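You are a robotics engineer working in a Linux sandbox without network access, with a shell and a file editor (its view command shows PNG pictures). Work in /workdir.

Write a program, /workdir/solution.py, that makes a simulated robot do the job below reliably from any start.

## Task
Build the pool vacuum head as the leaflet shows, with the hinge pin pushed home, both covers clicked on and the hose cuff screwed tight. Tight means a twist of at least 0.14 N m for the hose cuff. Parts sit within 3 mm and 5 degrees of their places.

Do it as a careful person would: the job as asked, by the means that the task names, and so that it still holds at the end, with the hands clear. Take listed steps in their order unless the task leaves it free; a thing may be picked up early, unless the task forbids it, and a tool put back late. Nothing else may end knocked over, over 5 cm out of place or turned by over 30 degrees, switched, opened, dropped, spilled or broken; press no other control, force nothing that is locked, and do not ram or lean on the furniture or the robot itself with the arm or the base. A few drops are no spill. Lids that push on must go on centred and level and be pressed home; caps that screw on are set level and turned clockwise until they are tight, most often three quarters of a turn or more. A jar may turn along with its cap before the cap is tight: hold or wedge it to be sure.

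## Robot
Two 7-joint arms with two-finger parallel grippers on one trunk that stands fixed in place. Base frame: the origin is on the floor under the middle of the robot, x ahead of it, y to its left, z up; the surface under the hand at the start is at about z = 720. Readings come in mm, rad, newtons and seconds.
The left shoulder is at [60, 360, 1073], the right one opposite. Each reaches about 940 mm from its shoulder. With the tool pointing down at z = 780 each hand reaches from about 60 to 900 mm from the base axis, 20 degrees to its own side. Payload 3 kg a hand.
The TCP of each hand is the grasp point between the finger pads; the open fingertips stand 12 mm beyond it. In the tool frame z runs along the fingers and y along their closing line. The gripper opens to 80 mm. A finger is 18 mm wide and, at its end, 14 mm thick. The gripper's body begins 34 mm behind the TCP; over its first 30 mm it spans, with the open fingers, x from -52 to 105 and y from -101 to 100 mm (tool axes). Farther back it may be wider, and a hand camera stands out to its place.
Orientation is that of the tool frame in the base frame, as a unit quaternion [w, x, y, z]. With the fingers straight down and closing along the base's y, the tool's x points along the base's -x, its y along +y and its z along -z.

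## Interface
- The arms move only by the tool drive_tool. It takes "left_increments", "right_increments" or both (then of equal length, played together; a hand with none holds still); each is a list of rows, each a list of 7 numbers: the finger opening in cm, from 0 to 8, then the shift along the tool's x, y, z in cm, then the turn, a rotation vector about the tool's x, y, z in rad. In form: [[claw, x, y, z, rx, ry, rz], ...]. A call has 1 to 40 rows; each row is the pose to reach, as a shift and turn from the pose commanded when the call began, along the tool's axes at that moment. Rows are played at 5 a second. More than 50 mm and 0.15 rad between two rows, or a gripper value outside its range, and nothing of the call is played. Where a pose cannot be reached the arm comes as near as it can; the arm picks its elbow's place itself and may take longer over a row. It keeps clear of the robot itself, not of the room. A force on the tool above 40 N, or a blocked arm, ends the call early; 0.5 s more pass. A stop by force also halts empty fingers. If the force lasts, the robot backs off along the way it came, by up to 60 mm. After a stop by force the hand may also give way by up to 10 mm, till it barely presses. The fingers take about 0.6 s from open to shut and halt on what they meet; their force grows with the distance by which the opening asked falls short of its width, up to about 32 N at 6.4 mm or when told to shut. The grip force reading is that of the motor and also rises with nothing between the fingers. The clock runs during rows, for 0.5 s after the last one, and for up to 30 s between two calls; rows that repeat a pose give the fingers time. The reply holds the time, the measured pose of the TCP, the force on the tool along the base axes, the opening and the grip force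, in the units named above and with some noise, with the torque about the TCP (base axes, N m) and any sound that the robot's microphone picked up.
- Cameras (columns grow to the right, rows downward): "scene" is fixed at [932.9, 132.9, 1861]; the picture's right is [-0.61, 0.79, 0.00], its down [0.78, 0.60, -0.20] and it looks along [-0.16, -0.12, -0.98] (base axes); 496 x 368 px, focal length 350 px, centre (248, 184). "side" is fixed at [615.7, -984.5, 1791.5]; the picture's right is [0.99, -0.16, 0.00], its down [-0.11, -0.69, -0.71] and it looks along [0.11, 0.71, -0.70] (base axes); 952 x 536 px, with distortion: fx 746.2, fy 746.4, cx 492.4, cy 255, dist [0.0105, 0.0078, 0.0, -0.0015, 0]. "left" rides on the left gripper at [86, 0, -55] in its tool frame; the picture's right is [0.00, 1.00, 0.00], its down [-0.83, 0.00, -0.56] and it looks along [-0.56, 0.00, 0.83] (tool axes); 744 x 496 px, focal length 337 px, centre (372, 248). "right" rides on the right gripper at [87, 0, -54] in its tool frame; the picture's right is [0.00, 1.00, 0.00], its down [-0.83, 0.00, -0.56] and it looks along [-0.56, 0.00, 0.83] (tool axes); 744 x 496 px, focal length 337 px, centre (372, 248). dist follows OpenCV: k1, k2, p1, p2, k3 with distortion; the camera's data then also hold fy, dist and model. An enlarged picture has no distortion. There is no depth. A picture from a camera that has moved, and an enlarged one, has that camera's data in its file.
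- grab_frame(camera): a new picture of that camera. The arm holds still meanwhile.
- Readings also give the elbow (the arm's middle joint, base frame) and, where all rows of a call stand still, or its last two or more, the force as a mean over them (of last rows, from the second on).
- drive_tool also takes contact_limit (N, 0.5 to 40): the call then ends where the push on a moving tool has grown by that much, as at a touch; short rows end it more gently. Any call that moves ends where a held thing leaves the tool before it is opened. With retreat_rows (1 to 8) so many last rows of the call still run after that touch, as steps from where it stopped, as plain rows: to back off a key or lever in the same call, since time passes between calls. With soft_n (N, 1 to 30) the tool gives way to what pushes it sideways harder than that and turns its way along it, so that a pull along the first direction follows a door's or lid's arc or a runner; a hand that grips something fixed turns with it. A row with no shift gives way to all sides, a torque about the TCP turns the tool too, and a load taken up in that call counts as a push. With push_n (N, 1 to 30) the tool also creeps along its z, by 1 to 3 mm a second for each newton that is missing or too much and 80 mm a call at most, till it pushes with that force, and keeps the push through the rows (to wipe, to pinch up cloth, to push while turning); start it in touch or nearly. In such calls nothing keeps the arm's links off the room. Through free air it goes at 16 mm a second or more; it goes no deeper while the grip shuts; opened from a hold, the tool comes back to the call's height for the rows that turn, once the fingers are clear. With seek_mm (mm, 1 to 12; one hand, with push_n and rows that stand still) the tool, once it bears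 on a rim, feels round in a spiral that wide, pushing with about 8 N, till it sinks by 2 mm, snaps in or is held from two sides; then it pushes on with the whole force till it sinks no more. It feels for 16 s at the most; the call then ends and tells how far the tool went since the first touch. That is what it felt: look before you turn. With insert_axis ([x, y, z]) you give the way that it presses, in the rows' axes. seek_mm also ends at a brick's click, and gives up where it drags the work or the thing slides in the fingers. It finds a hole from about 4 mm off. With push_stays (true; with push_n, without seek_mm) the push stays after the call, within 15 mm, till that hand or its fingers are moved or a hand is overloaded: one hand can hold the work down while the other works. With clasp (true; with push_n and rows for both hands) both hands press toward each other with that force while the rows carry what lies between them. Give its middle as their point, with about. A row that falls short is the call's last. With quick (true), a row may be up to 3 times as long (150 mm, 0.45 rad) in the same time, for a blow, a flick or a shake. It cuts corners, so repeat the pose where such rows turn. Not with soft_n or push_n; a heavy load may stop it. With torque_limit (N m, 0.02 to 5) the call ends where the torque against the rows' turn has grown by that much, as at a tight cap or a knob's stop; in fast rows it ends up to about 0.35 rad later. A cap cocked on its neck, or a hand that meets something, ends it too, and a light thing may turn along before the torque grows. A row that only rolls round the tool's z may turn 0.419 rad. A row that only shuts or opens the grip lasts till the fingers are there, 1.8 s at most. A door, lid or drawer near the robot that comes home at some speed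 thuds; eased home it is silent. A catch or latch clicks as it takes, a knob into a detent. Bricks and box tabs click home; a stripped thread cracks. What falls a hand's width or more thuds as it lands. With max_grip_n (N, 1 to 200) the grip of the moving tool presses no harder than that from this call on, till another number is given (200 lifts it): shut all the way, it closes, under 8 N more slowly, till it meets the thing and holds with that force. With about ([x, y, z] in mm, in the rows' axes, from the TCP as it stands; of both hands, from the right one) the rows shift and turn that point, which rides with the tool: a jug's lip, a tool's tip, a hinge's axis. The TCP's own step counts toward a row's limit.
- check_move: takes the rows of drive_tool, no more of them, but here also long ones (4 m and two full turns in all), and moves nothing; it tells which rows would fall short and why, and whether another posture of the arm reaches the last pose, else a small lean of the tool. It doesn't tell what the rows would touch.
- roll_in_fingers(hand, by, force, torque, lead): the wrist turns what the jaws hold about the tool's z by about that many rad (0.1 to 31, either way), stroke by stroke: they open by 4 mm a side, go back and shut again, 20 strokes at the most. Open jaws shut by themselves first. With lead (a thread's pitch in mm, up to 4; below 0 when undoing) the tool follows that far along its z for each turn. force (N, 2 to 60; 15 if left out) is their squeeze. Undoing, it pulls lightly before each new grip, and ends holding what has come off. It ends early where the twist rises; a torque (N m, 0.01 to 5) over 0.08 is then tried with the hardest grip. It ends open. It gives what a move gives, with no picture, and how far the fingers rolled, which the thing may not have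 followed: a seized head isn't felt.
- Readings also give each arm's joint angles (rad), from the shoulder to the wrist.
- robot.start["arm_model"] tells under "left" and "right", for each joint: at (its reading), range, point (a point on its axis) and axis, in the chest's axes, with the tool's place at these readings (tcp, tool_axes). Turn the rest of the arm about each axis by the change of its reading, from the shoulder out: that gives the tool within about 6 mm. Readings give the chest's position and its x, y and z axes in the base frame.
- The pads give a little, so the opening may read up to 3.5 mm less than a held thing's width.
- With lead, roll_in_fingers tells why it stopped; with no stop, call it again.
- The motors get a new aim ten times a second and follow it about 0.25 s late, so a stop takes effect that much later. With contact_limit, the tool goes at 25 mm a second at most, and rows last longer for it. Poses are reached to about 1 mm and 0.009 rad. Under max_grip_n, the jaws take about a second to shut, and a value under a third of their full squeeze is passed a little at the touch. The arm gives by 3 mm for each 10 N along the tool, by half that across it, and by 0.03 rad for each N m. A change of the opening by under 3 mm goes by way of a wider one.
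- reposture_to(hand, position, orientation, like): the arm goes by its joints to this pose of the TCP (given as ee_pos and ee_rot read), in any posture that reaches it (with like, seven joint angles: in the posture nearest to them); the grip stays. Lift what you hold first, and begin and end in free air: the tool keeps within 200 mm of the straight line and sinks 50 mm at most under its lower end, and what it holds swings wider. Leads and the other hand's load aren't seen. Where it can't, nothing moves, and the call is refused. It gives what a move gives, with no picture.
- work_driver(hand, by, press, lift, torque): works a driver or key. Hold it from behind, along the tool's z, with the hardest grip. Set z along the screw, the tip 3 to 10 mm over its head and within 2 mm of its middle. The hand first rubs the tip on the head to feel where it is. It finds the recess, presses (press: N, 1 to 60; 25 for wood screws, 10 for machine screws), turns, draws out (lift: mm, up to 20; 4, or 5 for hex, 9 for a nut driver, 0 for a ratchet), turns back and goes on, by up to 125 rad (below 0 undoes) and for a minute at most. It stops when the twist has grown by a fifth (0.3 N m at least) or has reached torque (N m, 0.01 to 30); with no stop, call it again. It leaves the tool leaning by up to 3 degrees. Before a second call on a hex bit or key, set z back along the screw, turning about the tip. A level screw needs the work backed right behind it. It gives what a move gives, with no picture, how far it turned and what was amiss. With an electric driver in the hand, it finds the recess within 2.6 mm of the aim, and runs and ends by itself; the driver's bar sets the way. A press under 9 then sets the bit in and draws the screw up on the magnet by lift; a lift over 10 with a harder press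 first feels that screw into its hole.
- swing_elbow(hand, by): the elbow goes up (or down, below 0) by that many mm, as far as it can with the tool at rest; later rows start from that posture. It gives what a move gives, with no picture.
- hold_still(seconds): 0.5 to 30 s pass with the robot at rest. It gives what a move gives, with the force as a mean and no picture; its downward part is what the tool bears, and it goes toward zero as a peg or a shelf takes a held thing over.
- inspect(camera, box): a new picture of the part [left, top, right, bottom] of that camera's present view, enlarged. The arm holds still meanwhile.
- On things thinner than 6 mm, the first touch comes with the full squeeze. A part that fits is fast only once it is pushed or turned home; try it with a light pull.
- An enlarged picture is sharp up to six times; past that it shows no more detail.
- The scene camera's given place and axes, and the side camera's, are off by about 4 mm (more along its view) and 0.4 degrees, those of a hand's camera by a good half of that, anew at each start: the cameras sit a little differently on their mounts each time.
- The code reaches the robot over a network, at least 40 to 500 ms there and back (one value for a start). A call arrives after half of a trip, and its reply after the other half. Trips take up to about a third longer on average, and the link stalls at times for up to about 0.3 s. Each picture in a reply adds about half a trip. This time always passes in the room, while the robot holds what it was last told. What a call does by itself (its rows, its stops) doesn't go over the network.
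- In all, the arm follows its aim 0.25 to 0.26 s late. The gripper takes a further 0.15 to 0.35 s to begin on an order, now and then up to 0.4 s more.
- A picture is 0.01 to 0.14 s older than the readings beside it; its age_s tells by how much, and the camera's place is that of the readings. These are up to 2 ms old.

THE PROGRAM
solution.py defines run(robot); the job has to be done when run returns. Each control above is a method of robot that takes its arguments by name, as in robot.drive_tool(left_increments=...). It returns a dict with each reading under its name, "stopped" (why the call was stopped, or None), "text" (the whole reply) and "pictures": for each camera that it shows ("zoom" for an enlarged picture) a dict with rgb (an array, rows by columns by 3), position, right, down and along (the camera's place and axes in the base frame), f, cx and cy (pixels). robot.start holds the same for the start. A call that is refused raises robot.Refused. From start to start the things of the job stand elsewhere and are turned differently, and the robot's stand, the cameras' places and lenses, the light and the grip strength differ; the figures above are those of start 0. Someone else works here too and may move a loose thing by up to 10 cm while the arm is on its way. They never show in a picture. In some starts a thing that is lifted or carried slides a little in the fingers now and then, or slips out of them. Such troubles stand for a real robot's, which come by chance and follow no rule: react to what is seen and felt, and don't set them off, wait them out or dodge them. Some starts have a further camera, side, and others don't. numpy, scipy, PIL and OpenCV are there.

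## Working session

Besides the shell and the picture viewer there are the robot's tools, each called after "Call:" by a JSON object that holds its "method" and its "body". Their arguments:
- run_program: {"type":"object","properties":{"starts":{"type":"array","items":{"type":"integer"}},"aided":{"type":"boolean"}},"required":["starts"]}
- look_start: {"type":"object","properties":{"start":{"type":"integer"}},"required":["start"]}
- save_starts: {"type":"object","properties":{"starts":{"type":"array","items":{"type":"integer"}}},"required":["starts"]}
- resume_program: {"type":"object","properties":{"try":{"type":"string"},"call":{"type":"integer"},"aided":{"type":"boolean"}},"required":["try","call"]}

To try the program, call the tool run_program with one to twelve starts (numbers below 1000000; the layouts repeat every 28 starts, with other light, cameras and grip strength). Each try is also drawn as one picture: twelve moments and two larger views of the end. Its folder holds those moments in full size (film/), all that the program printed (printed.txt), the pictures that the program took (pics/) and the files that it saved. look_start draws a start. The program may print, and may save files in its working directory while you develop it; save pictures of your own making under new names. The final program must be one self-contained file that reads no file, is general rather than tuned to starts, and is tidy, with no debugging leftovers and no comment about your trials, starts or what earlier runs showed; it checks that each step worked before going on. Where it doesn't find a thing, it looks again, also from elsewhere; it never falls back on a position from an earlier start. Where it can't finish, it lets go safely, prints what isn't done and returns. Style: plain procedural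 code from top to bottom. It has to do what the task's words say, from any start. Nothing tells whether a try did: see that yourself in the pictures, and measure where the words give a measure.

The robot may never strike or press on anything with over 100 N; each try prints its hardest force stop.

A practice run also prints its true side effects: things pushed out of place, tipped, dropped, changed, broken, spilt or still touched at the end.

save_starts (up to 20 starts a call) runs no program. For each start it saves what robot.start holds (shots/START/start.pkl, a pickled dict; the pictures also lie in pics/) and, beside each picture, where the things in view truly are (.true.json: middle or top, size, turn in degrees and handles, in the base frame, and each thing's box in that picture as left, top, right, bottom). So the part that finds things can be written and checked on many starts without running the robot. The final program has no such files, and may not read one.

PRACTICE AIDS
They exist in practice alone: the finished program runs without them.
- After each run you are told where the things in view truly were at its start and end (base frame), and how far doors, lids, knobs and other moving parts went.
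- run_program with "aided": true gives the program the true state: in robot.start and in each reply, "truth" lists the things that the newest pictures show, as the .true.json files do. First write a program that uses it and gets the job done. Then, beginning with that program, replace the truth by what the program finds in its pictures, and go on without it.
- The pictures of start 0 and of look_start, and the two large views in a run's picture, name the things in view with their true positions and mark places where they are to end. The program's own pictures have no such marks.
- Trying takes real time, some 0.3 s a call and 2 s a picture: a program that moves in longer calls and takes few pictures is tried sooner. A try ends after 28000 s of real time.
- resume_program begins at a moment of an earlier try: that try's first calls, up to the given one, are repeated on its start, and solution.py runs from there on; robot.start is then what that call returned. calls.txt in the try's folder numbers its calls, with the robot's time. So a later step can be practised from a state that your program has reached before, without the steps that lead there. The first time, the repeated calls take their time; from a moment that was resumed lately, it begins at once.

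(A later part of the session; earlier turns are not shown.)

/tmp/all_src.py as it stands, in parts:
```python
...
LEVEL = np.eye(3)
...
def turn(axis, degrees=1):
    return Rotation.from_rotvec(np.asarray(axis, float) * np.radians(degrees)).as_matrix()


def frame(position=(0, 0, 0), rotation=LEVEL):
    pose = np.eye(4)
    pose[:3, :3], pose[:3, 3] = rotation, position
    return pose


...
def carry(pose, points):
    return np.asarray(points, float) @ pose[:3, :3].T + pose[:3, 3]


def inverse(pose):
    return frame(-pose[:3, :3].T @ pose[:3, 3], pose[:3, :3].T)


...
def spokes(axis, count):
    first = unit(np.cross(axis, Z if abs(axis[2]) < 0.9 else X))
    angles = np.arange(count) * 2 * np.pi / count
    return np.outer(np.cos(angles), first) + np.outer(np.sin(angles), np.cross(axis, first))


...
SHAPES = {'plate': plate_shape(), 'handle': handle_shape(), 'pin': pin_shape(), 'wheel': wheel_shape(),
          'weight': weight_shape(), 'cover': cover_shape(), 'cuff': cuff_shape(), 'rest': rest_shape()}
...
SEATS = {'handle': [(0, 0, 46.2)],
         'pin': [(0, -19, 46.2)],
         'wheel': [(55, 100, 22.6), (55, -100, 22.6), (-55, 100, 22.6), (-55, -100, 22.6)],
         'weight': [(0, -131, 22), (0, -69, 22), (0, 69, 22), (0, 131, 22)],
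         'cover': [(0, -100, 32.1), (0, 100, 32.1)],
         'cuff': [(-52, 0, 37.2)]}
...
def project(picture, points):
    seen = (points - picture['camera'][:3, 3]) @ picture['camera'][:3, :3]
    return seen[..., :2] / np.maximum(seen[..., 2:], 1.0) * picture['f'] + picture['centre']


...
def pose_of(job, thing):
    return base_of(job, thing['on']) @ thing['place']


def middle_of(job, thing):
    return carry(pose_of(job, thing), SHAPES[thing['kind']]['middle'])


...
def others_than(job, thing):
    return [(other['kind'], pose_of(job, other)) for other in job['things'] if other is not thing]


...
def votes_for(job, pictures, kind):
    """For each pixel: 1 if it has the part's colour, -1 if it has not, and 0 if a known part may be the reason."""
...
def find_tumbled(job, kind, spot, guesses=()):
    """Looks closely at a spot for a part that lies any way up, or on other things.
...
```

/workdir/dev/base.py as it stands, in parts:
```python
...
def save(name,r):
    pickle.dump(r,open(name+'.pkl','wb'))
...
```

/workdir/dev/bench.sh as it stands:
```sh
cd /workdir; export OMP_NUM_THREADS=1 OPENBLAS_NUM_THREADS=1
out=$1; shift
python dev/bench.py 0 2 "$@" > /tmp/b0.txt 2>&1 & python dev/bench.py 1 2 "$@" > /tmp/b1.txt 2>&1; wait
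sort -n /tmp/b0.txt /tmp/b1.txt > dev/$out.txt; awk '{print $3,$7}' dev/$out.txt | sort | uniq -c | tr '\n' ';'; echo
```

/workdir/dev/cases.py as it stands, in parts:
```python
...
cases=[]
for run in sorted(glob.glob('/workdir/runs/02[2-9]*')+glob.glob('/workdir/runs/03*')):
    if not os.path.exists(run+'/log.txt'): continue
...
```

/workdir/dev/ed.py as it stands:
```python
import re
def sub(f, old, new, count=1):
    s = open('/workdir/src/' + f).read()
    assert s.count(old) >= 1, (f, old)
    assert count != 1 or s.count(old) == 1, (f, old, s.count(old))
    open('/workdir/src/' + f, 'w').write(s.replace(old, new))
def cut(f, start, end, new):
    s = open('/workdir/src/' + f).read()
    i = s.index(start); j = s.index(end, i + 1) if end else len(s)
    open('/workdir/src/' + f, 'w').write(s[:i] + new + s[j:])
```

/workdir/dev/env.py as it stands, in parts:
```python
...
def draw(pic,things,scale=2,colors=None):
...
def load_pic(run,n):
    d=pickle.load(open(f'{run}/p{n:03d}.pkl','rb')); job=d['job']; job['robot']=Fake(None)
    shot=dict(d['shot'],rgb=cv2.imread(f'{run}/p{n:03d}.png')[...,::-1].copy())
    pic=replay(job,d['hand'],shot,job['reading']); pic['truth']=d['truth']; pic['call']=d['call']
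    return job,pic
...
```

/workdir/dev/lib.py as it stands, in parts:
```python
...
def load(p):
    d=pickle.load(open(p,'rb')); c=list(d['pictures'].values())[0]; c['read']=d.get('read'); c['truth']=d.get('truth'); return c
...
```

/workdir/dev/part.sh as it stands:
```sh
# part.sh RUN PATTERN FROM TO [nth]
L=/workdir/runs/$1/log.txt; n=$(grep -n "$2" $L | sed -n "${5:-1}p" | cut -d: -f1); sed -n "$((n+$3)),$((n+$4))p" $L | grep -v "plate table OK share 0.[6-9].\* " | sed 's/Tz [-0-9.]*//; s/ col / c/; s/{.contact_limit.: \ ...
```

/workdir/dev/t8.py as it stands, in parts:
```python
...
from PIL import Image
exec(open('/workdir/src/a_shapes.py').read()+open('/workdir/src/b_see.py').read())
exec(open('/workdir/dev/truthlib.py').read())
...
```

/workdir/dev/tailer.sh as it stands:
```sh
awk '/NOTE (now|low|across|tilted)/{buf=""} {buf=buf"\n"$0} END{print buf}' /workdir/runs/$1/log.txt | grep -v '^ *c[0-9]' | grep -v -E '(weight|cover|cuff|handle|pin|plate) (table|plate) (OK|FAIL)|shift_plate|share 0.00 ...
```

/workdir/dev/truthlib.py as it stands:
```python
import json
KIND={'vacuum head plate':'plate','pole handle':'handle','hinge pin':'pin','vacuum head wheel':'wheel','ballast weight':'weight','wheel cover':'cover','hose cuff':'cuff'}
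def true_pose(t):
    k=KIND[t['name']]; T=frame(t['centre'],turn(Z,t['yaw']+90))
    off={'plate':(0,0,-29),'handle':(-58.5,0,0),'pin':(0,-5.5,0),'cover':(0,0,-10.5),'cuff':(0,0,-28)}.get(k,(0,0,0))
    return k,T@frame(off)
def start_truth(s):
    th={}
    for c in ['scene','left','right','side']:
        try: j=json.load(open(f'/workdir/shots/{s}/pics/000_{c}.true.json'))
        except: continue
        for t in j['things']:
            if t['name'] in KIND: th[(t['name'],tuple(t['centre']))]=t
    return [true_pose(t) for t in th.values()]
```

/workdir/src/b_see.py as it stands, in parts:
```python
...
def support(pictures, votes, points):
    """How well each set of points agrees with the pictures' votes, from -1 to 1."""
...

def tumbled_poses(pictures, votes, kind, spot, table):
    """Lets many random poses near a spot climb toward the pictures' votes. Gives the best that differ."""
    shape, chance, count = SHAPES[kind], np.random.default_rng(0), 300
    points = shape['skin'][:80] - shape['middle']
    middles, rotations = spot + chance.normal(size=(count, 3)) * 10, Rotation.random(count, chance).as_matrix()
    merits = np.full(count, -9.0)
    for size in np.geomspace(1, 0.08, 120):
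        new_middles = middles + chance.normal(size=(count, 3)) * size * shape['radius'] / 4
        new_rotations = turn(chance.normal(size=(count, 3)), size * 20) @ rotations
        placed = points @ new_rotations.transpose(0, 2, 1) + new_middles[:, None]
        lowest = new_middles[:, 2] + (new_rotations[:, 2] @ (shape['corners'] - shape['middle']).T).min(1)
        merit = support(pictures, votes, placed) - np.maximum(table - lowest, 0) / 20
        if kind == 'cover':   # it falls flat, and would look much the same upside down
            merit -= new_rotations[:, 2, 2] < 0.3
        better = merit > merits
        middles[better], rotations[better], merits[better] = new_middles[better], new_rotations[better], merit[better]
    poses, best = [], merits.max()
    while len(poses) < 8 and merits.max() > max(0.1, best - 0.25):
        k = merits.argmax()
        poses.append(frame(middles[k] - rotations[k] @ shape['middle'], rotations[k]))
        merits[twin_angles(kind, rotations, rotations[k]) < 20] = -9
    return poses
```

View /workdir/m0.png

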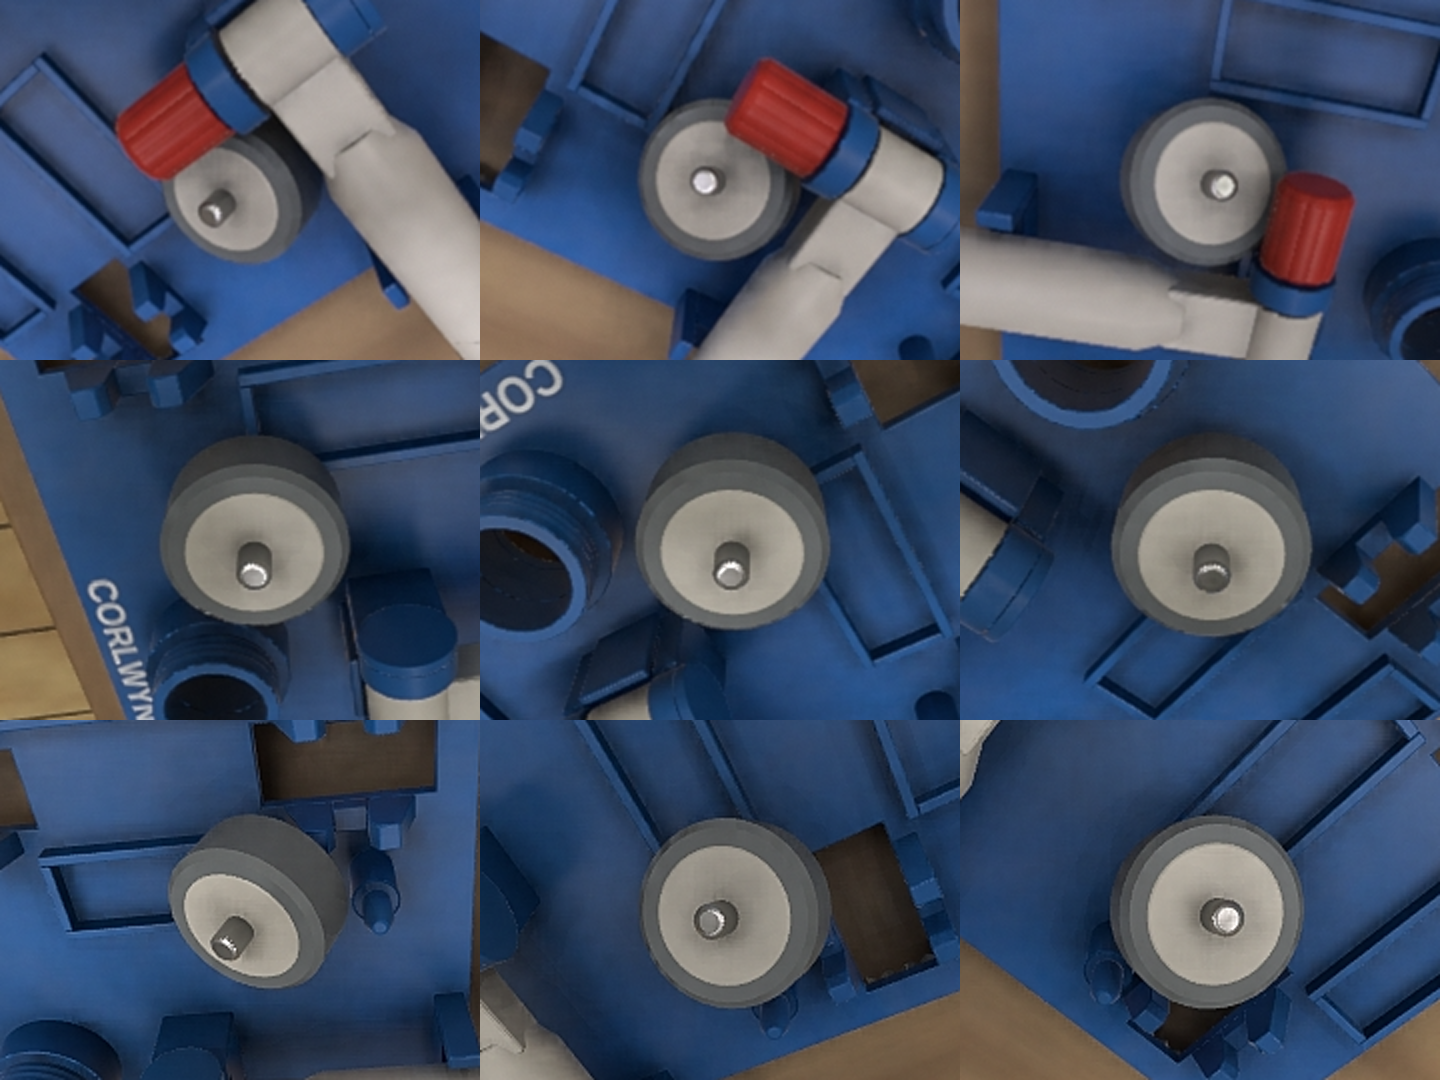

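```bash
cd /workdir; python -c "import mujoco; print(mujoco.__version__)" 2>&1 | tail -1; nproc; for s in 13 1 5; do echo ==== $s; awk '/NOTE (now|low|across|tilted)/{buf=""} {buf=buf"\n"$0} END{print buf}' runs/033_start$s/log.txt | awk '/^ *c[0-9]+ t/{t=$2; next} {print t, $0}' | grep -E 'NOTE|< find_tumbled|plan|< survey|< grasp|> make_way|< inspect|wheel table FAIL share 0.[1-9]' | sed 's/  */ /g; s/ col [0-9.]*//; s/moved \[[^]]*\]//; s/plate\[.*//' | cut -c1-170 | head -14; done; python dev/drops.py 2>/dev/null | grep -c wheel; python dev/drops.py | grep wheel | tail -22 | cut -c1-120
```

```text
3.10.0
2
==== 13
 NOTE low tilted 12/26 [793. -27. 829.] [array([838., -39., 738.])]
t457 < find_tumbled True [68] 0.38/0.57/0.29/0.35/0.41/0.72/0.42/0.50/0.39/0.39/0.24/0.36 [829.5 -35.4 739.5 -52.2 131.9 105.5] true_err [0.5 0.6 1.5] 30s
t475 < inspect None
t475 < survey lacking [] 
t475 > make_way 
t475 plan wheel [829.5 -35.4 739.5] right cost 17.5 grip [ 0. -6.6 -2.4 -54.3 -54.3 -77.6]
t500 < grasp True
t531 < find_tumbled True [74, 75] 0.41/0.42/0.43/0.29/0.86/0.32/0.37/0.23/0.41/0.86/0.87 [ 827.2 -77.3 736.8 39.1 -92.3 -143.7] true_err [ 1.2 -0.3 -1.2] 18s
t531 > make_way 
t531 plan wheel [827.2 -77.3 736.8] right cost 18.6 grip [ 0. -6.1 -3.5 -46.7 -46.7 -80.9]
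t552 < grasp True
t583 < find_tumbled True [79] 0.46/0.41/0.32/0.32/0.88/0.89/0.21/0.89/0.33/0.30/0.31 [ 824.5 -74.4 737.5 50.7 -91. -136. ] true_err [ 1.5 1.6 -0.5] 34s
t583 > make_way 
t583 plan wheel [824.5 -74.4 737.5] right cost 28.8 grip [ 0. -6.1 -3.5 -46.7 -46.7 -80.9]
==== 1
 NOTE now tilted 15/27 [ 763. -103. 836.] [array([842., -88., 738.])]
t1094 < find_tumbled True [157] 0.31/0.39/0.32/0.77/0.78*/0.77/0.77/0.33/0.33/0.31/0.28 [844. -80.9 740.4 -68.9 -51.7 100.3] true_err [-2. -0.9 2.4] 19s
t1110 < inspect None
t1110 < survey lacking [] 
t1110 > make_way 
t1110 plan plate [662.3 -2.2 753.7] right cost 1.3 grip [ 0. -10.6 -49.2 0. 0. 0. ]
t1129 < grasp True
t1135 > make_way 
t1135 plan wheel [844. -80.9 740.4] right cost 10.6 grip [ -0. 3.5 -6.1 23.5 23.5 -87.8]
t1148 < grasp True
t1181 < find_tumbled True [168] 0.68/0.78/0.35/0.35/0.26/0.24/0.26/0.36/0.29/0.25/0.79* [902.8 -83.1 739.3 -81.9 23.5 17.3] true_err [-1.2 -1.1 1.3] 11s
t1194 < inspect None
t1194 < survey lacking [] 
t1194 > make_way 
==== 5
 NOTE now upright 5/13 [ 742. -252. 836.] [array([ 740., -263., 742.]), array([ 943., -181., 738.])]
t557 < find_tumbled True [82] 0.39/0.33/0.35/0.38/0.32/0.60/0.42/0.38/0.38/0.46/0.40/0.43 [ 944.9 -189.4 739.3 116. 25.4 28.6] true_err [-0.1 -0.4 1.3] 10s
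t570 < inspect None
t570 < survey lacking [] 
t570 > make_way 
t601 < inspect None
t601 < survey lacking [] 
t601 > make_way 
t631 < inspect None
t631 < survey lacking [] 
t631 > make_way 
t666 < inspect None
t666 < survey lacking [] 
t666 > make_way 
8
023_start6 wheel [857, -378, 747] calls after grip 2 dt 4 moved [-32, 118, 69] end [856, -381, 748]
027_start19 wheel [870, -195, 746] calls after grip 2 dt 4 moved [-107, 26, 76] end [793, -181, 743]
028_start1024 wheel [673, -242, 742] calls after grip 2 dt 5 moved [-31, 59, 75] end [665, -215, 742]
031_start2005 wheel [823, -262, 747] calls after grip 2 dt 4 moved [-60, 98, 69] end < survey lacking ['wheel'] plate[66
032_start2013 wheel [818, -364, 747] calls after grip 6 dt 14 moved [-98, 414, -25] end < survey lacking ['wheel'] plate
032_start2014 wheel [804, -354, 747] calls after grip 6 dt 14 moved [-91, 425, -27] end [735, -67, 757]
032_start2017 wheel [841, -392, 746] calls after grip 2 dt 6 moved [-127, 484, 65] end [931, -178, 739]
033_start1 wheel [844, -81, 740] calls after grip 2 dt 6 moved [-32, -11, 77] end [903, -83, 739]
```

```bash
cd /workdir; for r in 032_start2013 032_start2014 032_start2017; do echo == $r; W=175 sh dev/part.sh $r "left the tool" -9 1; done
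```

```text
== 032_start2013
p[33] wheel table OK share 0.73* c1.00 moved [ 0.5 -1.4  0.4  0.4  0.   2. ]  
c95 t229 r 4 [817.9, -364.3, 792.5] gap 33.8 F [0.5, 0.4, -0.1]    
p[34] wheel table OK share 0.80* c1.00 moved [-0.1 -0.3  0.6  0.1 -0.   0.2]  
c97 t231 r 3 [818.9, -366.1, 792.6] gap 33.8 F [1.1, -0.2, 0.5]    
c98 t233 r 3 [818.4, -364.6, 767.6] gap 33.8 F [0.1, -0.1, -0.4]  L5  
c99 t235 r 4 [818.3, -365.0, 767.7] gap 19.2 F [0.4, -1.1, 0.4]    
< grasp True
> put_in 
c100 t237 r 5 [818.4, -366.2, 783.0] gap 19.2 F [0.5, 0.6, 0.3]    
c101 t241 r 19 [719.8, 50.8, 835.9] gap 0.2 F [-1.1, 2.3, 0.4]   STOP  the held thing left the tool; the comma 
< put_in False
== 032_start2014
p[41] wheel table OK share 0.74* c1.00 moved [-0.8 -0.5  0.2 -0.5  0.   1.2]  
c127 t325 r 4 [804.1, -353.5, 792.5] gap 34.3 F [-0.9, 0.4, -0.4]    
p[42] wheel table OK share 0.76* c1.00 moved [ 0.1  0.1  0.8 -0.2 -0.   0.3]  
c129 t327 r 3 [804.9, -354.9, 791.4] gap 34.3 F [0.4, -0.9, -0.2]    
c130 t330 r 3 [804.4, -354.8, 765.6] gap 34.3 F [0.5, -0.7, -0.3]  L5  
c131 t332 r 4 [804.4, -354.9, 765.7] gap 19.4 F [0.4, -0.2, 0.5]    
< grasp True
> put_in 
c132 t333 r 5 [805.4, -354.0, 782.9] gap 19.4 F [-0.1, 0.1, -0.3]    
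c133 t337 r 19 [712.7, 71.7, 834.1] gap 0.1 F [-1.0, 2.2, -1.0]   STOP  the held thing left the tool; the comma 
< put_in False
== 032_start2017
p[53] wheel table OK share 0.81* c1.00 moved [-0.5  0.1  0.9  0.1 -0.  -0.2]  
c147 t337 r 4 [838.8, -392.1, 789.2] gap 33.7 F [0.2, -0.3, -0.5]    
p[54] wheel table OK share 0.78* c1.00 moved [-0.1 -0.2  0.4 -0.1  0.   0.2]  
c149 t339 r 3 [838.8, -390.6, 793.5] gap 33.7 F [0.3, 0.0, -0.3]    
c150 t342 r 3 [838.9, -392.0, 768.8] gap 33.7 F [0.8, 0.0, 0.3]  L5  
c151 t344 r 4 [838.9, -392.0, 768.9] gap 19.5 F [-1.3, -0.2, 0.1]    
< grasp True
> put_in 
c152 t346 r 5 [838.5, -390.8, 784.6] gap 19.5 F [0.0, -0.2, -0.3]    
c153 t350 r 20 [712.4, 91.8, 833.9] gap 0.0 F [0.7, -0.8, -0.7]   STOP  the held thing left the tool; the comma 
< put_in False
```

```bash
cd /workdir; cat > dev/toy.py <<'E'
# rough drop model from my own shapes: where does a falling wheel end?
exec(open('/workdir/dev/env.py').read())
import mujoco
T=720
def world(rng,roll,solref,fric):
    meshes=[];geoms=[]
    def add(kind,pose):
        for h in SHAPES[kind]['hulls']:
            v=(carry(pose,h)-(0,0,T))/1000; n='m%d'%len(meshes)
            meshes.append('<mesh name="%s" vertex="%s"/>'%(n,' '.join('%.5f'%x for x in v.ravel()))); geoms.append('<geom type="mesh" mesh="%s"/>'%n)
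    P=frame((660,-10,T),turn(Z,rng.normal()*2)); add('plate',P); add('handle',P@frame(SEATS['handle'][0])); add('pin',P@frame(SEATS['pin'][0]))
    add('cuff',frame((rng.uniform(640,720),rng.uniform(-330,-220),T)))
    for y in (210,280,350,430): add('weight',frame((rng.uniform(605,680),y,T+7.8),turn(Z,rng.normal()*15)))
    for y in (305,455): add('cover',frame((rng.uniform(790,850),y,T),turn(Z,rng.normal()*8)))
    R=frame((rng.uniform(825,865),rng.uniform(-310,-270),T),turn(Z,rng.uniform(-15,20)))
    homes=[R@frame((0,y,28)) for y in (90,30,-30,-90)]; k=rng.integers(4)
    for h in homes[k+1:]: add('wheel',h)
    q=Rotation.from_matrix(R[:3,:3]).as_euler('xyz',degrees=True)[2]
    for x,hx,hz in ((0,26,3),(19,7,5),(-19,7,5)):
        p=(carry(R,(x,0,hz))-(0,0,T))/1000; geoms.append('<geom type="box" pos="%f %f %f" size="%f .12 %f" euler="0 0 %f"/>'%(*p,hx/1000,hz/1000,q))
    for s in SEATS['wheel'][:k]: add('wheel',P@frame(s))
    w=SHAPES['wheel']; ang=np.arange(32)*np.pi/16
    tyre=np.array([(r*np.cos(a),y,r*np.sin(a)) for y,r in ((-10,20),(-8,22),(8,22),(10,20)) for a in ang])/1000
    xml='''<mujoco><option timestep="0.001" cone="elliptic"/><default><geom condim="6" friction="%f 0.002 %f" solref="%f 1"/></default><asset>%s</asset><worldbody>
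    <geom type="box" pos=".855 0 -.02" size=".3 .7 .02"/><geom type="box" pos=".995 .05 .03" size=".02 .29 .03"/>%s
    <body><freejoint/><geom type="cylinder" size=".022 .009" euler="90 0 0" mass=".02"/><geom type="cylinder" size=".004 .019" euler="90 0 0" mass=".008"/></body></worldbody></mujoco>'''%(fric,roll,solref,''.join(meshes),''.join(geoms))
    return mujoco.MjModel.from_xml_string(xml),P,homes[k],P@frame(SEATS['wheel'][k])
def path(how,P,home,seat):
    a=home[:3,3]+16*Z; b=seat[:3,3]+53*Z; H=T+97
    if 'low' in how: H=T+84
    pts=[a,np.r_[a[:2],H]]
    if 'mid' in how: pts+=[np.array([665,-190,H])]+([np.array([660,b[1]-30,H])] if b[1]>0 else [])
    if 'front' in how: pts+=[np.array([690,-190,H])]+([np.array([680,b[1]-30,H])] if b[1]>0 else [])
    pts+=[np.r_[b[:2],H],b]
    out=[]
    for i,(p,q) in enumerate(zip(pts,pts[1:])):
        n=int(np.linalg.norm(q-p)/(20 if 'slow' in how else 45))+1
        for j in range(n):
            f=(j+.5)/n if i==0 else 1-(j+.5)/n if i==len(pts)-2 else 1
            R=turn(Z,90*f) if 'across' in how else LEVEL
            for d in (25,35,45,80):
                if 'tilt%d'%d in how: R=turn(X,d*f)
                if 'tiltn%d'%d in how: R=turn(X,-d*f)
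            out.append((p+(q-p)*j/n,(q-p)/n,R))
    return out
def drop(m,p,v,R):
    d=mujoco.MjData(m); d.qpos[:3]=(p-(0,0,T))/1000; d.qpos[3:]=np.roll(Rotation.from_matrix(R).as_quat(),1); d.qvel[:3]=v/1000
    for _ in range(40):
        mujoco.mj_step(m,d,100)
        if d.qpos[2]<-.03 or np.linalg.norm(d.qvel[:3])<.004: break
    e=d.qpos[:3]*1000+(0,0,T)
    return e
def verdict(e,P):
    if e[2]<T-5: return 'gone'
    if np.hypot(e[0]-60,abs(e[1])-360)>872 or not -540<e[1]<560: return 'far'
    if (abs(carry(inverse(P),e)[:2])<(95,155)).all() and e[2]>T+22.3: return 'plate'
    return 'tilted' if e[2]<T+20.5 else 'upright'
if __name__=='__main__':
    roll,solref,fric,N=map(float,sys.argv[1:5]); hows=sys.argv[5:]; rng=np.random.default_rng(1); res={h:[] for h in hows}; L={h:[] for h in hows}
    for w in range(int(N)):
        m,P,home,seat=world(rng,roll,solref,fric)
        for how in hows:
            pa=path(how,P,home,seat); L[how].append(len(pa))
            for _ in range(6):
                p,s,R=pa[rng.integers(len(pa))]; e=drop(m,p+s*rng.random(),s*5,turn(rng.normal(size=3),2)@R); res[how].append(verdict(e,P))
    for h in hows: print('%-16s rows %.0f'%(h,np.mean(L[h])),' '.join('%s %2.0f'%(v,100*res[h].count(v)/len(res[h])) for v in ('gone','far','plate','tilted','upright')))
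E
export OMP_NUM_THREADS=1; (time python dev/toy.py 0.0001 0.005 0.8 30 now tilt35 across) > /tmp/t1 2>&1 & python dev/toy.py 0.0003 0.005 0.8 30 now tilt35 across > /tmp/t2 2>&1; wait; cat /tmp/t1 /tmp/t2
```

```text
now              rows 12 gone 14 far  6 plate 23 tilted 24 upright 33
tilt35           rows 12 gone  7 far  3 plate 21 tilted 44 upright 25
across           rows 12 gone  7 far  8 plate 22 tilted 26 upright 37

real	0m33.542s
user	0m32.887s
sys	0m0.124s
now              rows 12 gone 11 far  6 plate 22 tilted 24 upright 37
tilt35           rows 12 gone  5 far  2 plate 22 tilted 47 upright 24
across           rows 12 gone  5 far  8 plate 21 tilted 24 upright 42
```

```bash
cd /workdir; export OMP_NUM_THREADS=1; python dev/toy.py 0.0006 0.005 0.8 80 now low slow mid front tilt25 tilt35 tilt45 > /tmp/t1 2>&1 & python dev/toy.py 0.0006 0.005 0.8 80 tilt80 tiltn45 across tilt45,mid tilt45,low tilt45,slow tilt45,front,low,slow across,mid > /tmp/t2 2>&1; wait; cat /tmp/t1 /tmp/t2
```

```text
now              rows 11 gone  4 far  8 plate 26 tilted 22 upright 39
low              rows 10 gone  5 far  8 plate 29 tilted 19 upright 39
slow             rows 22 gone  4 far  9 plate 24 tilted 19 upright 44
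mid              rows 14 gone  2 far  0 plate 40 tilted 19 upright 39
front            rows 13 gone  2 far  1 plate 36 tilted 18 upright 42
tilt25           rows 11 gone  4 far  5 plate 29 tilted 15 upright 47
tilt35           rows 11 gone  3 far  4 plate 28 tilted 37 upright 27
tilt45           rows 11 gone  2 far  4 plate 28 tilted 36 upright 30
tilt80           rows 11 gone  1 far  2 plate 28 tilted 43 upright 27
tiltn45          rows 11 gone  1 far  5 plate 28 tilted 28 upright 38
across           rows 11 gone  3 far  2 plate 26 tilted 26 upright 43
tilt45,mid       rows 14 gone  4 far  0 plate 36 tilted 41 upright 19
tilt45,low       rows 10 gone  2 far  4 plate 28 tilted 46 upright 21
tilt45,slow      rows 22 gone  1 far  4 plate 25 tilted 41 upright 30
tilt45,front,low,slow rows 26 gone  1 far  1 plate 35 tilted 39 upright 24
across,mid       rows 14 gone  3 far  1 plate 39 tilted 20 upright 38
```

```bash
cd /workdir; ls dev; cat dev/cases.py 2>/dev/null; python - <<'E'
exec(open('/workdir/dev/env.py').read())
ims=[]
for run,n,c in (('033_start15',145,(926,222,741)),('033_start15',161,(927,215,741)),('033_start10',156,(920,210,742))):
    job,pic=load_pic('/workdir/runs/'+run,n)
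    im=pic['rgb'].copy(); u,v=project(pic,np.array(c,float)).astype(int); cv2.circle(im,(u,v),45,(0,255,0),1)
    vote=votes_for(job,[pic],'wheel')[0]
    ims.append(np.vstack([cv2.resize(im,None,fx=.65,fy=.65),cv2.resize(np.repeat((vote[...,None]*127+128).astype(np.uint8),3,2),None,fx=.65,fy=.65)]))
Image.fromarray(np.hstack(ims)).save('m0.png')
E
```

```text
aside.py
b0.png
base.py
bench.py
bench.sh
bench1.txt
bench2.txt
brief.sh
cad.py
cases.pkl
cases.py
collect1.py
colours.py
drift.py
drops.py
e1.py
e10.py
e11.py
e12.py
e13.py
e2.py
e3.py
e4.py
e5.py
e6.py
e7.py
e8.py
e9.py
ed.py
ehead.py
env.py
exp_drop.py
fitlib.py
geo.py
h0.png
h1.png
h2.png
h3.png
k0.png
k1.png
k2.png
k3.png
lib.py
mk.sh
mkresume.py
moved.py
o0.png
o1.png
o2.png
o3.png
o4.png
o5.png
o6.png
o7.png
o8.png
o9.png
odd.sh
part.sh
pc.png
pinf.py
plan_all.py
r1.py
reach.py
sheet.py
show.py
solution_034.py
steps.py
t1.py
t2.py
t3.py
t4.py
t5.py
t6.py
t7.py
t8.py
tailer.sh
toy.py
truthlib.py
v0.png
v1.png
v1.py
v2.png
v2.py
v3.png
v4.png
v5.png
v6.png
v7.png
v8.png
v9.png
w0.png
w1.png
w2.png
wrap.py
# cases.py: collects the find_tumbled calls of aided runs in which the part truly lay near the spot
exec(open('/workdir/dev/env.py').read())
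import re
KIND = {'vacuum head plate':'plate','pole handle':'handle','hinge pin':'pin','vacuum head wheel':'wheel','ballast weight':'weight','wheel cover':'cover','hose cuff':'cuff'}
cases=[]
for run in sorted(glob.glob('/workdir/runs/02[2-9]*')+glob.glob('/workdir/runs/03*')):
    if not os.path.exists(run+'/log.txt'): continue
    L=open(run+'/log.txt').read(); seen=[]
    for kind,spot,ok,ns in re.findall(r'> find_tumbled (\w+) \[([^\]]*)\]\n(?:(?! *[<>] find_tumbled).*\n)*? *< find_tumbled (\w+) \[([^\]]*)\]',L):
        ns=[int(x) for x in ns.split(',')]; spot=np.array(spot.split(),float)
        d=[pickle.load(open(f'{run}/p{n:03d}.pkl','rb')) for n in ns]; job=d[0]['job']
        known=[middle_of(job,t) for t in job['things'] if t['kind']==kind]
        tr=[t for x in d for t in x['truth'] or [] if KIND.get(t['name'])==kind and all(np.linalg.norm(k-t['centre'])>9 for k in known)]
        if not d[0]['truth']: continue
        tr=min(tr,key=lambda t:np.linalg.norm(spot-t['centre']),default=None)
        near=tr is not None and np.linalg.norm(spot-tr['centre'])<SHAPES[kind]['radius']+25
        key=(kind,tuple(tr['centre']) if near else None)
        if seen.count(key)>=(3 if near else 2): continue
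        seen.append(key); cases.append(dict(run=run,kind=kind,spot=spot,ns=ns,ok=ok,truth=tr,near=near))
pickle.dump(cases,open('/workdir/dev/cases.pkl','wb'))
import collections; print(len(cases),collections.Counter((c['kind'],bool(c['near']),c['ok']) for c in cases))
```

View /workdir/m0.png

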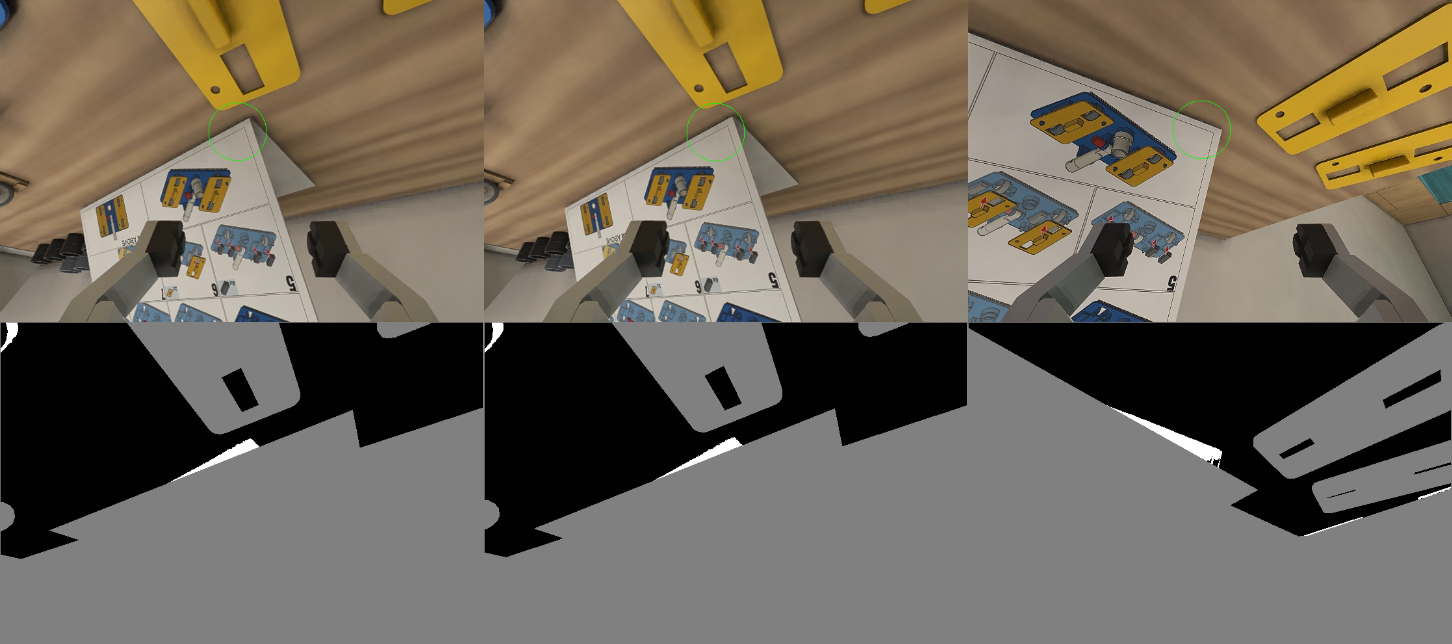

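```bash
cd /workdir; cp dev/cases.pkl dev/cases_old.pkl; python dev/cases.py; python - <<'E'
exec(open('/workdir/dev/env.py').read())
ims=[]
for run,ns,c in (('033_start11',(67,68,69),(689,-45,752)),('033_start15',(124,125,126),(631,41,753)),('033_start10',(106,107,108),(688,60,756))):
    row=[]
    for n in ns:
        job,pic=load_pic('/workdir/runs/'+run,n)
        u,v=project(pic,np.array(c,float)).astype(int)
        vote=votes_for(job,[pic],'wheel')[0]
        row.append(np.pad((vote*127+128).astype(np.uint8),100)[v+10:v+190,u-20:u+220])
    ims.append(np.hstack(row))
Image.fromarray(np.vstack(ims)).save('m0.png')
E
```

```text
283 Counter({('wheel', True, 'True'): 136, ('cuff', True, 'True'): 22, ('handle', True, 'True'): 19, ('wheel', True, 'False'): 19, ('wheel', False, 'False'): 16, ('weight', True, 'True'): 15, ('pin', True, 'True'): 14, ('cover', True, 'True'): 9, ('cuff', False, 'False'): 6, ('cover', True, 'False'): 6, ('weight', True, 'False'): 6, ('cuff', True, 'False'): 5, ('wheel', False, 'True'): 3, ('cuff', False, 'True'): 2, ('cover', False, 'False'): 2, ('weight', False, 'False'): 2, ('pin', False, 'True'): 1})
```

View /workdir/m0.png

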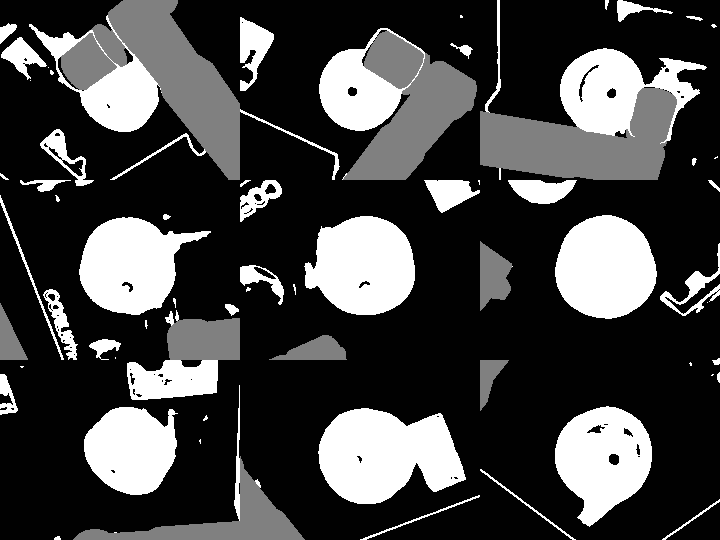

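```bash
cd /workdir; python - <<'E'
exec(open('/workdir/dev/ed.py').read())
sub('src/b_see.py','''def tumbled_poses(''','''def hub_contrast(picture, middles, rotations):
    """For wheels in many poses: how much paler the hub is than the tyre, on the side that faces the camera."""
    axles, out = rotations[:, :, 1], spokes(Y, 12) @ rotations.transpose(0, 2, 1)
    faces = middles + 10 * axles * np.sign(np.sum((picture['camera'][:3, 3] - middles) * axles, 1, keepdims=True))
    hub, tyre = (support([picture], [picture['colour'][..., 0]], faces[:, None] + radius * out) for radius in (13, 19))
    return (hub - tyre) / (hub + tyre + 20)


def tumbled_poses(''')
sub('src/b_see.py','''        better = merit > merits''','''        if kind == 'wheel':   # its outline is much the same from all sides
            merit += 2 * np.mean([hub_contrast(picture, new_middles, new_rotations) for picture in pictures], 0)
        better = merit > merits''')
E
cat > dev/bench.py <<'E'
# bench.py PART PARTS [all|kind|ids]: replays find_tumbled cases
exec(open('/workdir/dev/env.py').read())
cv2.setNumThreads(1)
cases=pickle.load(open('/workdir/dev/cases.pkl','rb'))
part,parts=int(sys.argv[1]),int(sys.argv[2])
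ids=[i for i,c in enumerate(cases) if c['ok']=='False' or not c['near'] or i%5==0]
if sys.argv[3:]:
    a=sys.argv[3]
    ids=range(len(cases)) if a=='all' else [i for i in ids if cases[i]['kind']==a] if a in SHAPES else [i for i,c in enumerate(cases) if c['kind']==a[3:]] if a[:3]=='all' else list(map(int,sys.argv[3:]))
_fe=fit_edges; tries=[]
def fit_edges(*a,**k):
    r=_fe(*a,**k); tries.append(r); return r
for i in list(ids)[part::parts]:
    c=cases[i]; loaded=[load_pic(c['run'],n) for n in c['ns']]; job=loaded[0][0]; job.setdefault('rest',[]); pics=[p for _,p in loaded]
    look_round=lambda *a: pics
    votes=votes_for(job,pics,c['kind'])
    n=len(job['things']); t0=time.time(); tries.clear(); find_tumbled(job,c['kind'],c['spot']); dt=time.time()-t0
    ok=len(job['things'])>n; e=sh=None
    if ok:
        pose=pose_of(job,job['things'][-1]); sh=max(s for p,s in tries if np.allclose(p,pose)); rank=[np.allclose(p,pose) for p,s in tries].index(True)
        tr=[t['centre'] for t in pics[-1]['truth'] or [] if c['truth'] and t['name']==c['truth']['name']]+([c['truth']['centre']] if c['truth'] else [])
        e=min([np.linalg.norm(middle_of(job,job['things'][-1])-t) for t in tr],default=999); back=support(pics,votes,carry(pose,SHAPES[c['kind']]['skin'][:300]))
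    verdict='GOOD' if ok and e<3.5 else 'WRONG' if ok else 'miss' if c['near'] else 'none'
    print(i,c['run'][14:],c['kind'],c['ns'][0],'was',c['ok'],verdict,'err %.1f share %.2f back %.2f rank %d/%d'%(e,sh,back,rank,len(tries)) if ok else 'best %.2f'%max([s for _,s in tries],default=0),'pics',len(pics),'%.0fs'%dt,flush=True)
E
time sh dev/bench.sh bench3 wheel; grep -v -E 'none' dev/bench3.txt | cut -d' ' -f1,2,4,6- | awk '$5!="GOOD" || $9<0.7 || $11<0.6'
```

```text
     22 wheel GOOD;      5 wheel WRONG;     22 wheel miss;     15 wheel none;
82 030_start2 56 False miss best 0.14 pics 3 4s
83 030_start2 59 False miss best 0.15 pics 3 3s
84 030_start2 65 False miss best 0.28 pics 3 4s
85 030_start2 74 False miss best 0.46 pics 3 4s
86 030_start2 96 False miss best 0.14 pics 3 4s
87 030_start2 99 False miss best 0.16 pics 3 4s
105 030_start7 146 False miss best 0.35 pics 3 6s
106 030_start7 149 False miss best 0.30 pics 3 2s
107 030_start7 152 False miss best 0.31 pics 3 6s
124 033_start0 71 False miss best 0.36 pics 3 6s
125 033_start0 74 True GOOD err 1.6 share 0.63 back 0.57 rank 15/16 pics 3 6s
145 033_start10 51 False WRONG err 400.5 share 0.54 back 0.22 rank 7/22 pics 1 2s
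150 033_start10 90 True miss best 0.47 pics 3 5s
152 033_start10 106 False miss best 0.32 pics 3 7s
153 033_start10 113 False miss best 0.33 pics 3 7s
154 033_start10 123 False miss best 0.33 pics 3 7s
158 033_start11 67 False miss best 0.35 pics 3 6s
160 033_start11 76 False miss best 0.35 pics 3 6s
161 033_start11 85 False miss best 0.35 pics 3 6s
165 033_start13 58 True miss best 0.57 pics 1 2s
170 033_start13 87 True GOOD err 1.9 share 0.85 back 0.39 rank 14/21 pics 1 3s
176 033_start15 57 True WRONG err 407.1 share 0.57 back 0.17 rank 1/21 pics 1 2s
182 033_start15 124 False miss best 0.42 pics 3 6s
183 033_start15 127 False miss best 0.45 pics 3 6s
184 033_start15 142 False miss best 0.34 pics 3 6s
210 033_start3 44 True GOOD err 1.3 share 0.54 back 0.94 rank 7/16 pics 3 6s
230 033_start6 72 True miss best 0.43 pics 1 2s
232 033_start6 86 True WRONG err 4.8 share 0.73 back 0.98 rank 1/16 pics 3 6s
235 033_start6 115 True WRONG err 3.6 share 0.90 back 0.99 rank 16/19 pics 1 3s
280 033_start7 476 True WRONG err 3.9 share 0.75 back 0.86 rank 1/23 pics 1 3sTraceback (most recent call last):
  File "<stdin>", line 2, in <module>
  File "<string>", line 3, in sub
FileNotFoundError: [Errno 2] No such file or directory: '/workdir/src/src/b_see.py'

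real	2m15.829s
user	4m24.418s
sys	0m1.373s
```

```bash
cd /workdir; python - <<'E'
exec(open('/workdir/dev/ed.py').read())
sub('b_see.py','''def tumbled_poses(''','''def hub_contrast(picture, middles, rotations):
    """For wheels in many poses: how much paler the hub is than the tyre, on the side that faces the camera."""
    axles, out = rotations[:, :, 1], spokes(Y, 12) @ rotations.transpose(0, 2, 1)
    faces = middles + 10 * axles * np.sign(np.sum((picture['camera'][:3, 3] - middles) * axles, 1, keepdims=True))
    hub, tyre = (support([picture], [picture['colour'][..., 0]], faces[:, None] + radius * out) for radius in (13, 19))
    return (hub - tyre) / (hub + tyre + 20)


def tumbled_poses(''')
sub('b_see.py','''        better = merit > merits''','''        if kind == 'wheel':   # its outline is much the same from all sides
            merit += 2 * np.mean([hub_contrast(picture, new_middles, new_rotations) for picture in pictures], 0)
        better = merit > merits''')
E
time sh dev/bench.sh bench4 wheel; grep -v -E 'none' dev/bench4.txt | cut -d' ' -f1,2,4,6- | awk '$5!="GOOD" || $9<0.7 || $11<0.6'
```

```text
     29 wheel GOOD;      5 wheel WRONG;     15 wheel miss;     15 wheel none;
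82 030_start2 56 False miss best 0.13 pics 3 5s
83 030_start2 59 False miss best 0.13 pics 3 4s
84 030_start2 65 False miss best 0.30 pics 3 4s
85 030_start2 74 False miss best 0.51 pics 3 4s
86 030_start2 96 False miss best 0.11 pics 3 4s
87 030_start2 99 False miss best 0.15 pics 3 4s
105 030_start7 146 False miss best 0.33 pics 3 6s
106 030_start7 149 False miss best 0.25 pics 3 3s
107 030_start7 152 False miss best 0.30 pics 3 6s
124 033_start0 71 False GOOD err 1.5 share 0.57 back 0.94 rank 1/10 pics 3 5s
125 033_start0 74 True GOOD err 1.6 share 0.64 back 0.64 rank 1/6 pics 3 3s
145 033_start10 51 False WRONG err 390.3 share 0.54 back 0.29 rank 7/22 pics 1 2s
150 033_start10 90 True GOOD err 0.2 share 0.91 back 0.41 rank 5/21 pics 3 5s
152 033_start10 106 False miss best 0.47 pics 3 7s
153 033_start10 113 False miss best 0.42 pics 3 7s
154 033_start10 123 False miss best 0.47 pics 3 8s
170 033_start13 87 True GOOD err 1.6 share 0.84 back 0.37 rank 1/8 pics 1 1s
176 033_start15 57 True WRONG err 406.7 share 0.57 back 0.18 rank 7/12 pics 1 1s
182 033_start15 124 False miss best 0.45 pics 3 6s
183 033_start15 127 False miss best 0.42 pics 3 6s
184 033_start15 142 False miss best 0.50 pics 3 7s
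210 033_start3 44 True GOOD err 1.3 share 0.53 back 0.95 rank 13/16 pics 3 7s
230 033_start6 72 True WRONG err 6.4 share 0.86 back 0.68 rank 11/18 pics 1 2s
232 033_start6 86 True WRONG err 4.7 share 0.74 back 0.98 rank 3/6 pics 3 3s
235 033_start6 115 True WRONG err 3.7 share 0.90 back 1.00 rank 1/14 pics 1 3s
real	2m23.158s
user	4m30.973s
sys	0m1.290s
```

```bash
cd /workdir; cat > dev/case.py <<'E'
# case.py ids: crops of the benchmark cases with the best fit drawn
exec(open('/workdir/dev/env.py').read())
cases=pickle.load(open('/workdir/dev/cases.pkl','rb'))
_fe=fit_edges; tries=[]
def fit_edges(*a,**k):
    r=_fe(*a,**k); tries.append(r); return r
rows=[]
for i in map(int,sys.argv[1:]):
    c=cases[i]; loaded=[load_pic(c['run'],n) for n in c['ns']]; job=loaded[0][0]; job.setdefault('rest',[]); pics=[p for _,p in loaded]
    look_round=lambda *a: pics
    others=others_than(job,None); tries.clear(); n=len(job['things']); find_tumbled(job,c['kind'],c['spot'])
    pose=pose_of(job,job['things'][-1]) if len(job['things'])>n else max(tries,key=lambda r:r[1])[0]
    print(i,c['truth'] and (c['truth']['centre'],),pose[:3,3],pose[:3,1],[round(s,2) for _,s in tries])
    row=[]
    for pic in pics:
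        u,v=(project(pic,np.array(c['truth']['centre'] if c['truth'] else c['spot'],float)).clip(0,pic['size'])*2).astype(int)
        im=draw(pic,[{'kind':c['kind'],'pose':pose,'others':others}],2)
        row.append(np.pad(im,((150,150),(150,150),(0,0)))[v:v+300,u:u+300])
    rows.append(np.hstack(row+[row[0]*0]*(3-len(row))))
rows+=[rows[0]*0]*(len(rows)%2)
Image.fromarray(np.vstack([np.hstack(rows[k:k+2]) for k in range(0,len(rows),2)])).save('/workdir/m0.png')
E
python dev/case.py 152 182 210 232 85 105 82 230
```

```text
152 ([688.0, 60.0, 756.0],) [692.26  61.75 756.82] [ 0.44  0.12 -0.89] [np.float64(0.47), np.float64(0.46), np.float64(0.43), np.float64(0.46), np.float64(0.3), np.float64(0.29), np.float64(0.38), np.float64(0.39), np.float64(0.28), np.float64(0.3), np.float64(0.44), np.float64(0.43), np.float64(0.34), np.float64(0.34), np.float64(0.42), np.float64(0.42)]
182 ([631.0, 41.0, 753.0],) [632.06  42.88 750.76] [ 0.02 -0.07 -1.  ] [np.float64(0.42), np.float64(0.42), np.float64(0.42), np.float64(0.42), np.float64(0.33), np.float64(0.33), np.float64(0.44), np.float64(0.45), np.float64(0.35), np.float64(0.36), np.float64(0.32), np.float64(0.32), np.float64(0.3), np.float64(0.29), np.float64(0.31), np.float64(0.31)]
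210 ([725.0, 29.0, 752.0],) [724.77  27.79 752.43] [ 0.44 -0.23  0.87] [np.float64(0.53), np.float64(0.53), np.float64(0.51), np.float64(0.54), np.float64(0.52), np.float64(0.54), np.float64(0.3), np.float64(0.3), np.float64(0.33), np.float64(0.32), np.float64(0.47), np.float64(0.52), np.float64(0.53), np.float64(0.53), np.float64(0.3), np.float64(0.29)]
232 ([662.0, 122.0, 760.0],) [662.   123.31 764.56] [ 0.82  0.48 -0.32] [np.float64(0.73), np.float64(0.72), np.float64(0.52), np.float64(0.74), np.float64(0.24), np.float64(0.26)]
85 ([835.0, -333.0, 748.0],) [ 823.99 -349.79  742.99] [ 0.97  0.18 -0.14] [np.float64(0.13), np.float64(0.3), np.float64(0.51), np.float64(0.07), np.float64(0.07), np.float64(0.07), np.float64(0.1), np.float64(0.1), np.float64(0.07), np.float64(0.08), np.float64(0.09), np.float64(0.09), np.float64(0.06), np.float64(0.11), np.float64(0.12), np.float64(0.5), np.float64(0.08), np.float64(0.09), np.float64(0.12), np.float64(0.06), np.float64(0.07), np.float64(0.13)]
105 ([597.0, -109.0, 743.0],) [ 596.56 -107.24  744.76] [-0.05  0.99  0.11] [np.float64(0.31), np.float64(0.32), np.float64(0.22), np.float64(0.21), np.float64(0.23), np.float64(0.25), np.float64(0.33), np.float64(0.33), np.float64(0.29), np.float64(0.29), np.float64(0.23), np.float64(0.21), np.float64(0.22), np.float64(0.22), np.float64(0.32), np.float64(0.31)]
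82 ([823.0, -274.0, 748.0],) [ 816.88 -278.38  754.65] [0.99 0.03 0.12] [np.float64(0.1), np.float64(0.1), np.float64(0.08), np.float64(0.1), np.float64(0.08), np.float64(0.11), np.float64(0.12), np.float64(0.13), np.float64(0.08), np.float64(0.09), np.float64(0.13), np.float64(0.12), np.float64(0.09), np.float64(0.1), np.float64(0.05), np.float64(0.06)]
230 ([713.0, 234.0, 738.0],) [711.78 235.47 744.06] [ 0.03 -0.47 -0.88] [np.float64(0.86), np.float64(0.86), np.float64(0.85), np.float64(0.85), np.float64(0.3), np.float64(0.38), np.float64(0.33), np.float64(0.29), np.float64(0.34), np.float64(0.35), np.float64(0.87), np.float64(0.86), np.float64(0.31), np.float64(0.3), np.float64(0.29), np.float64(0.31), np.float64(0.33), np.float64(0.26)]
```

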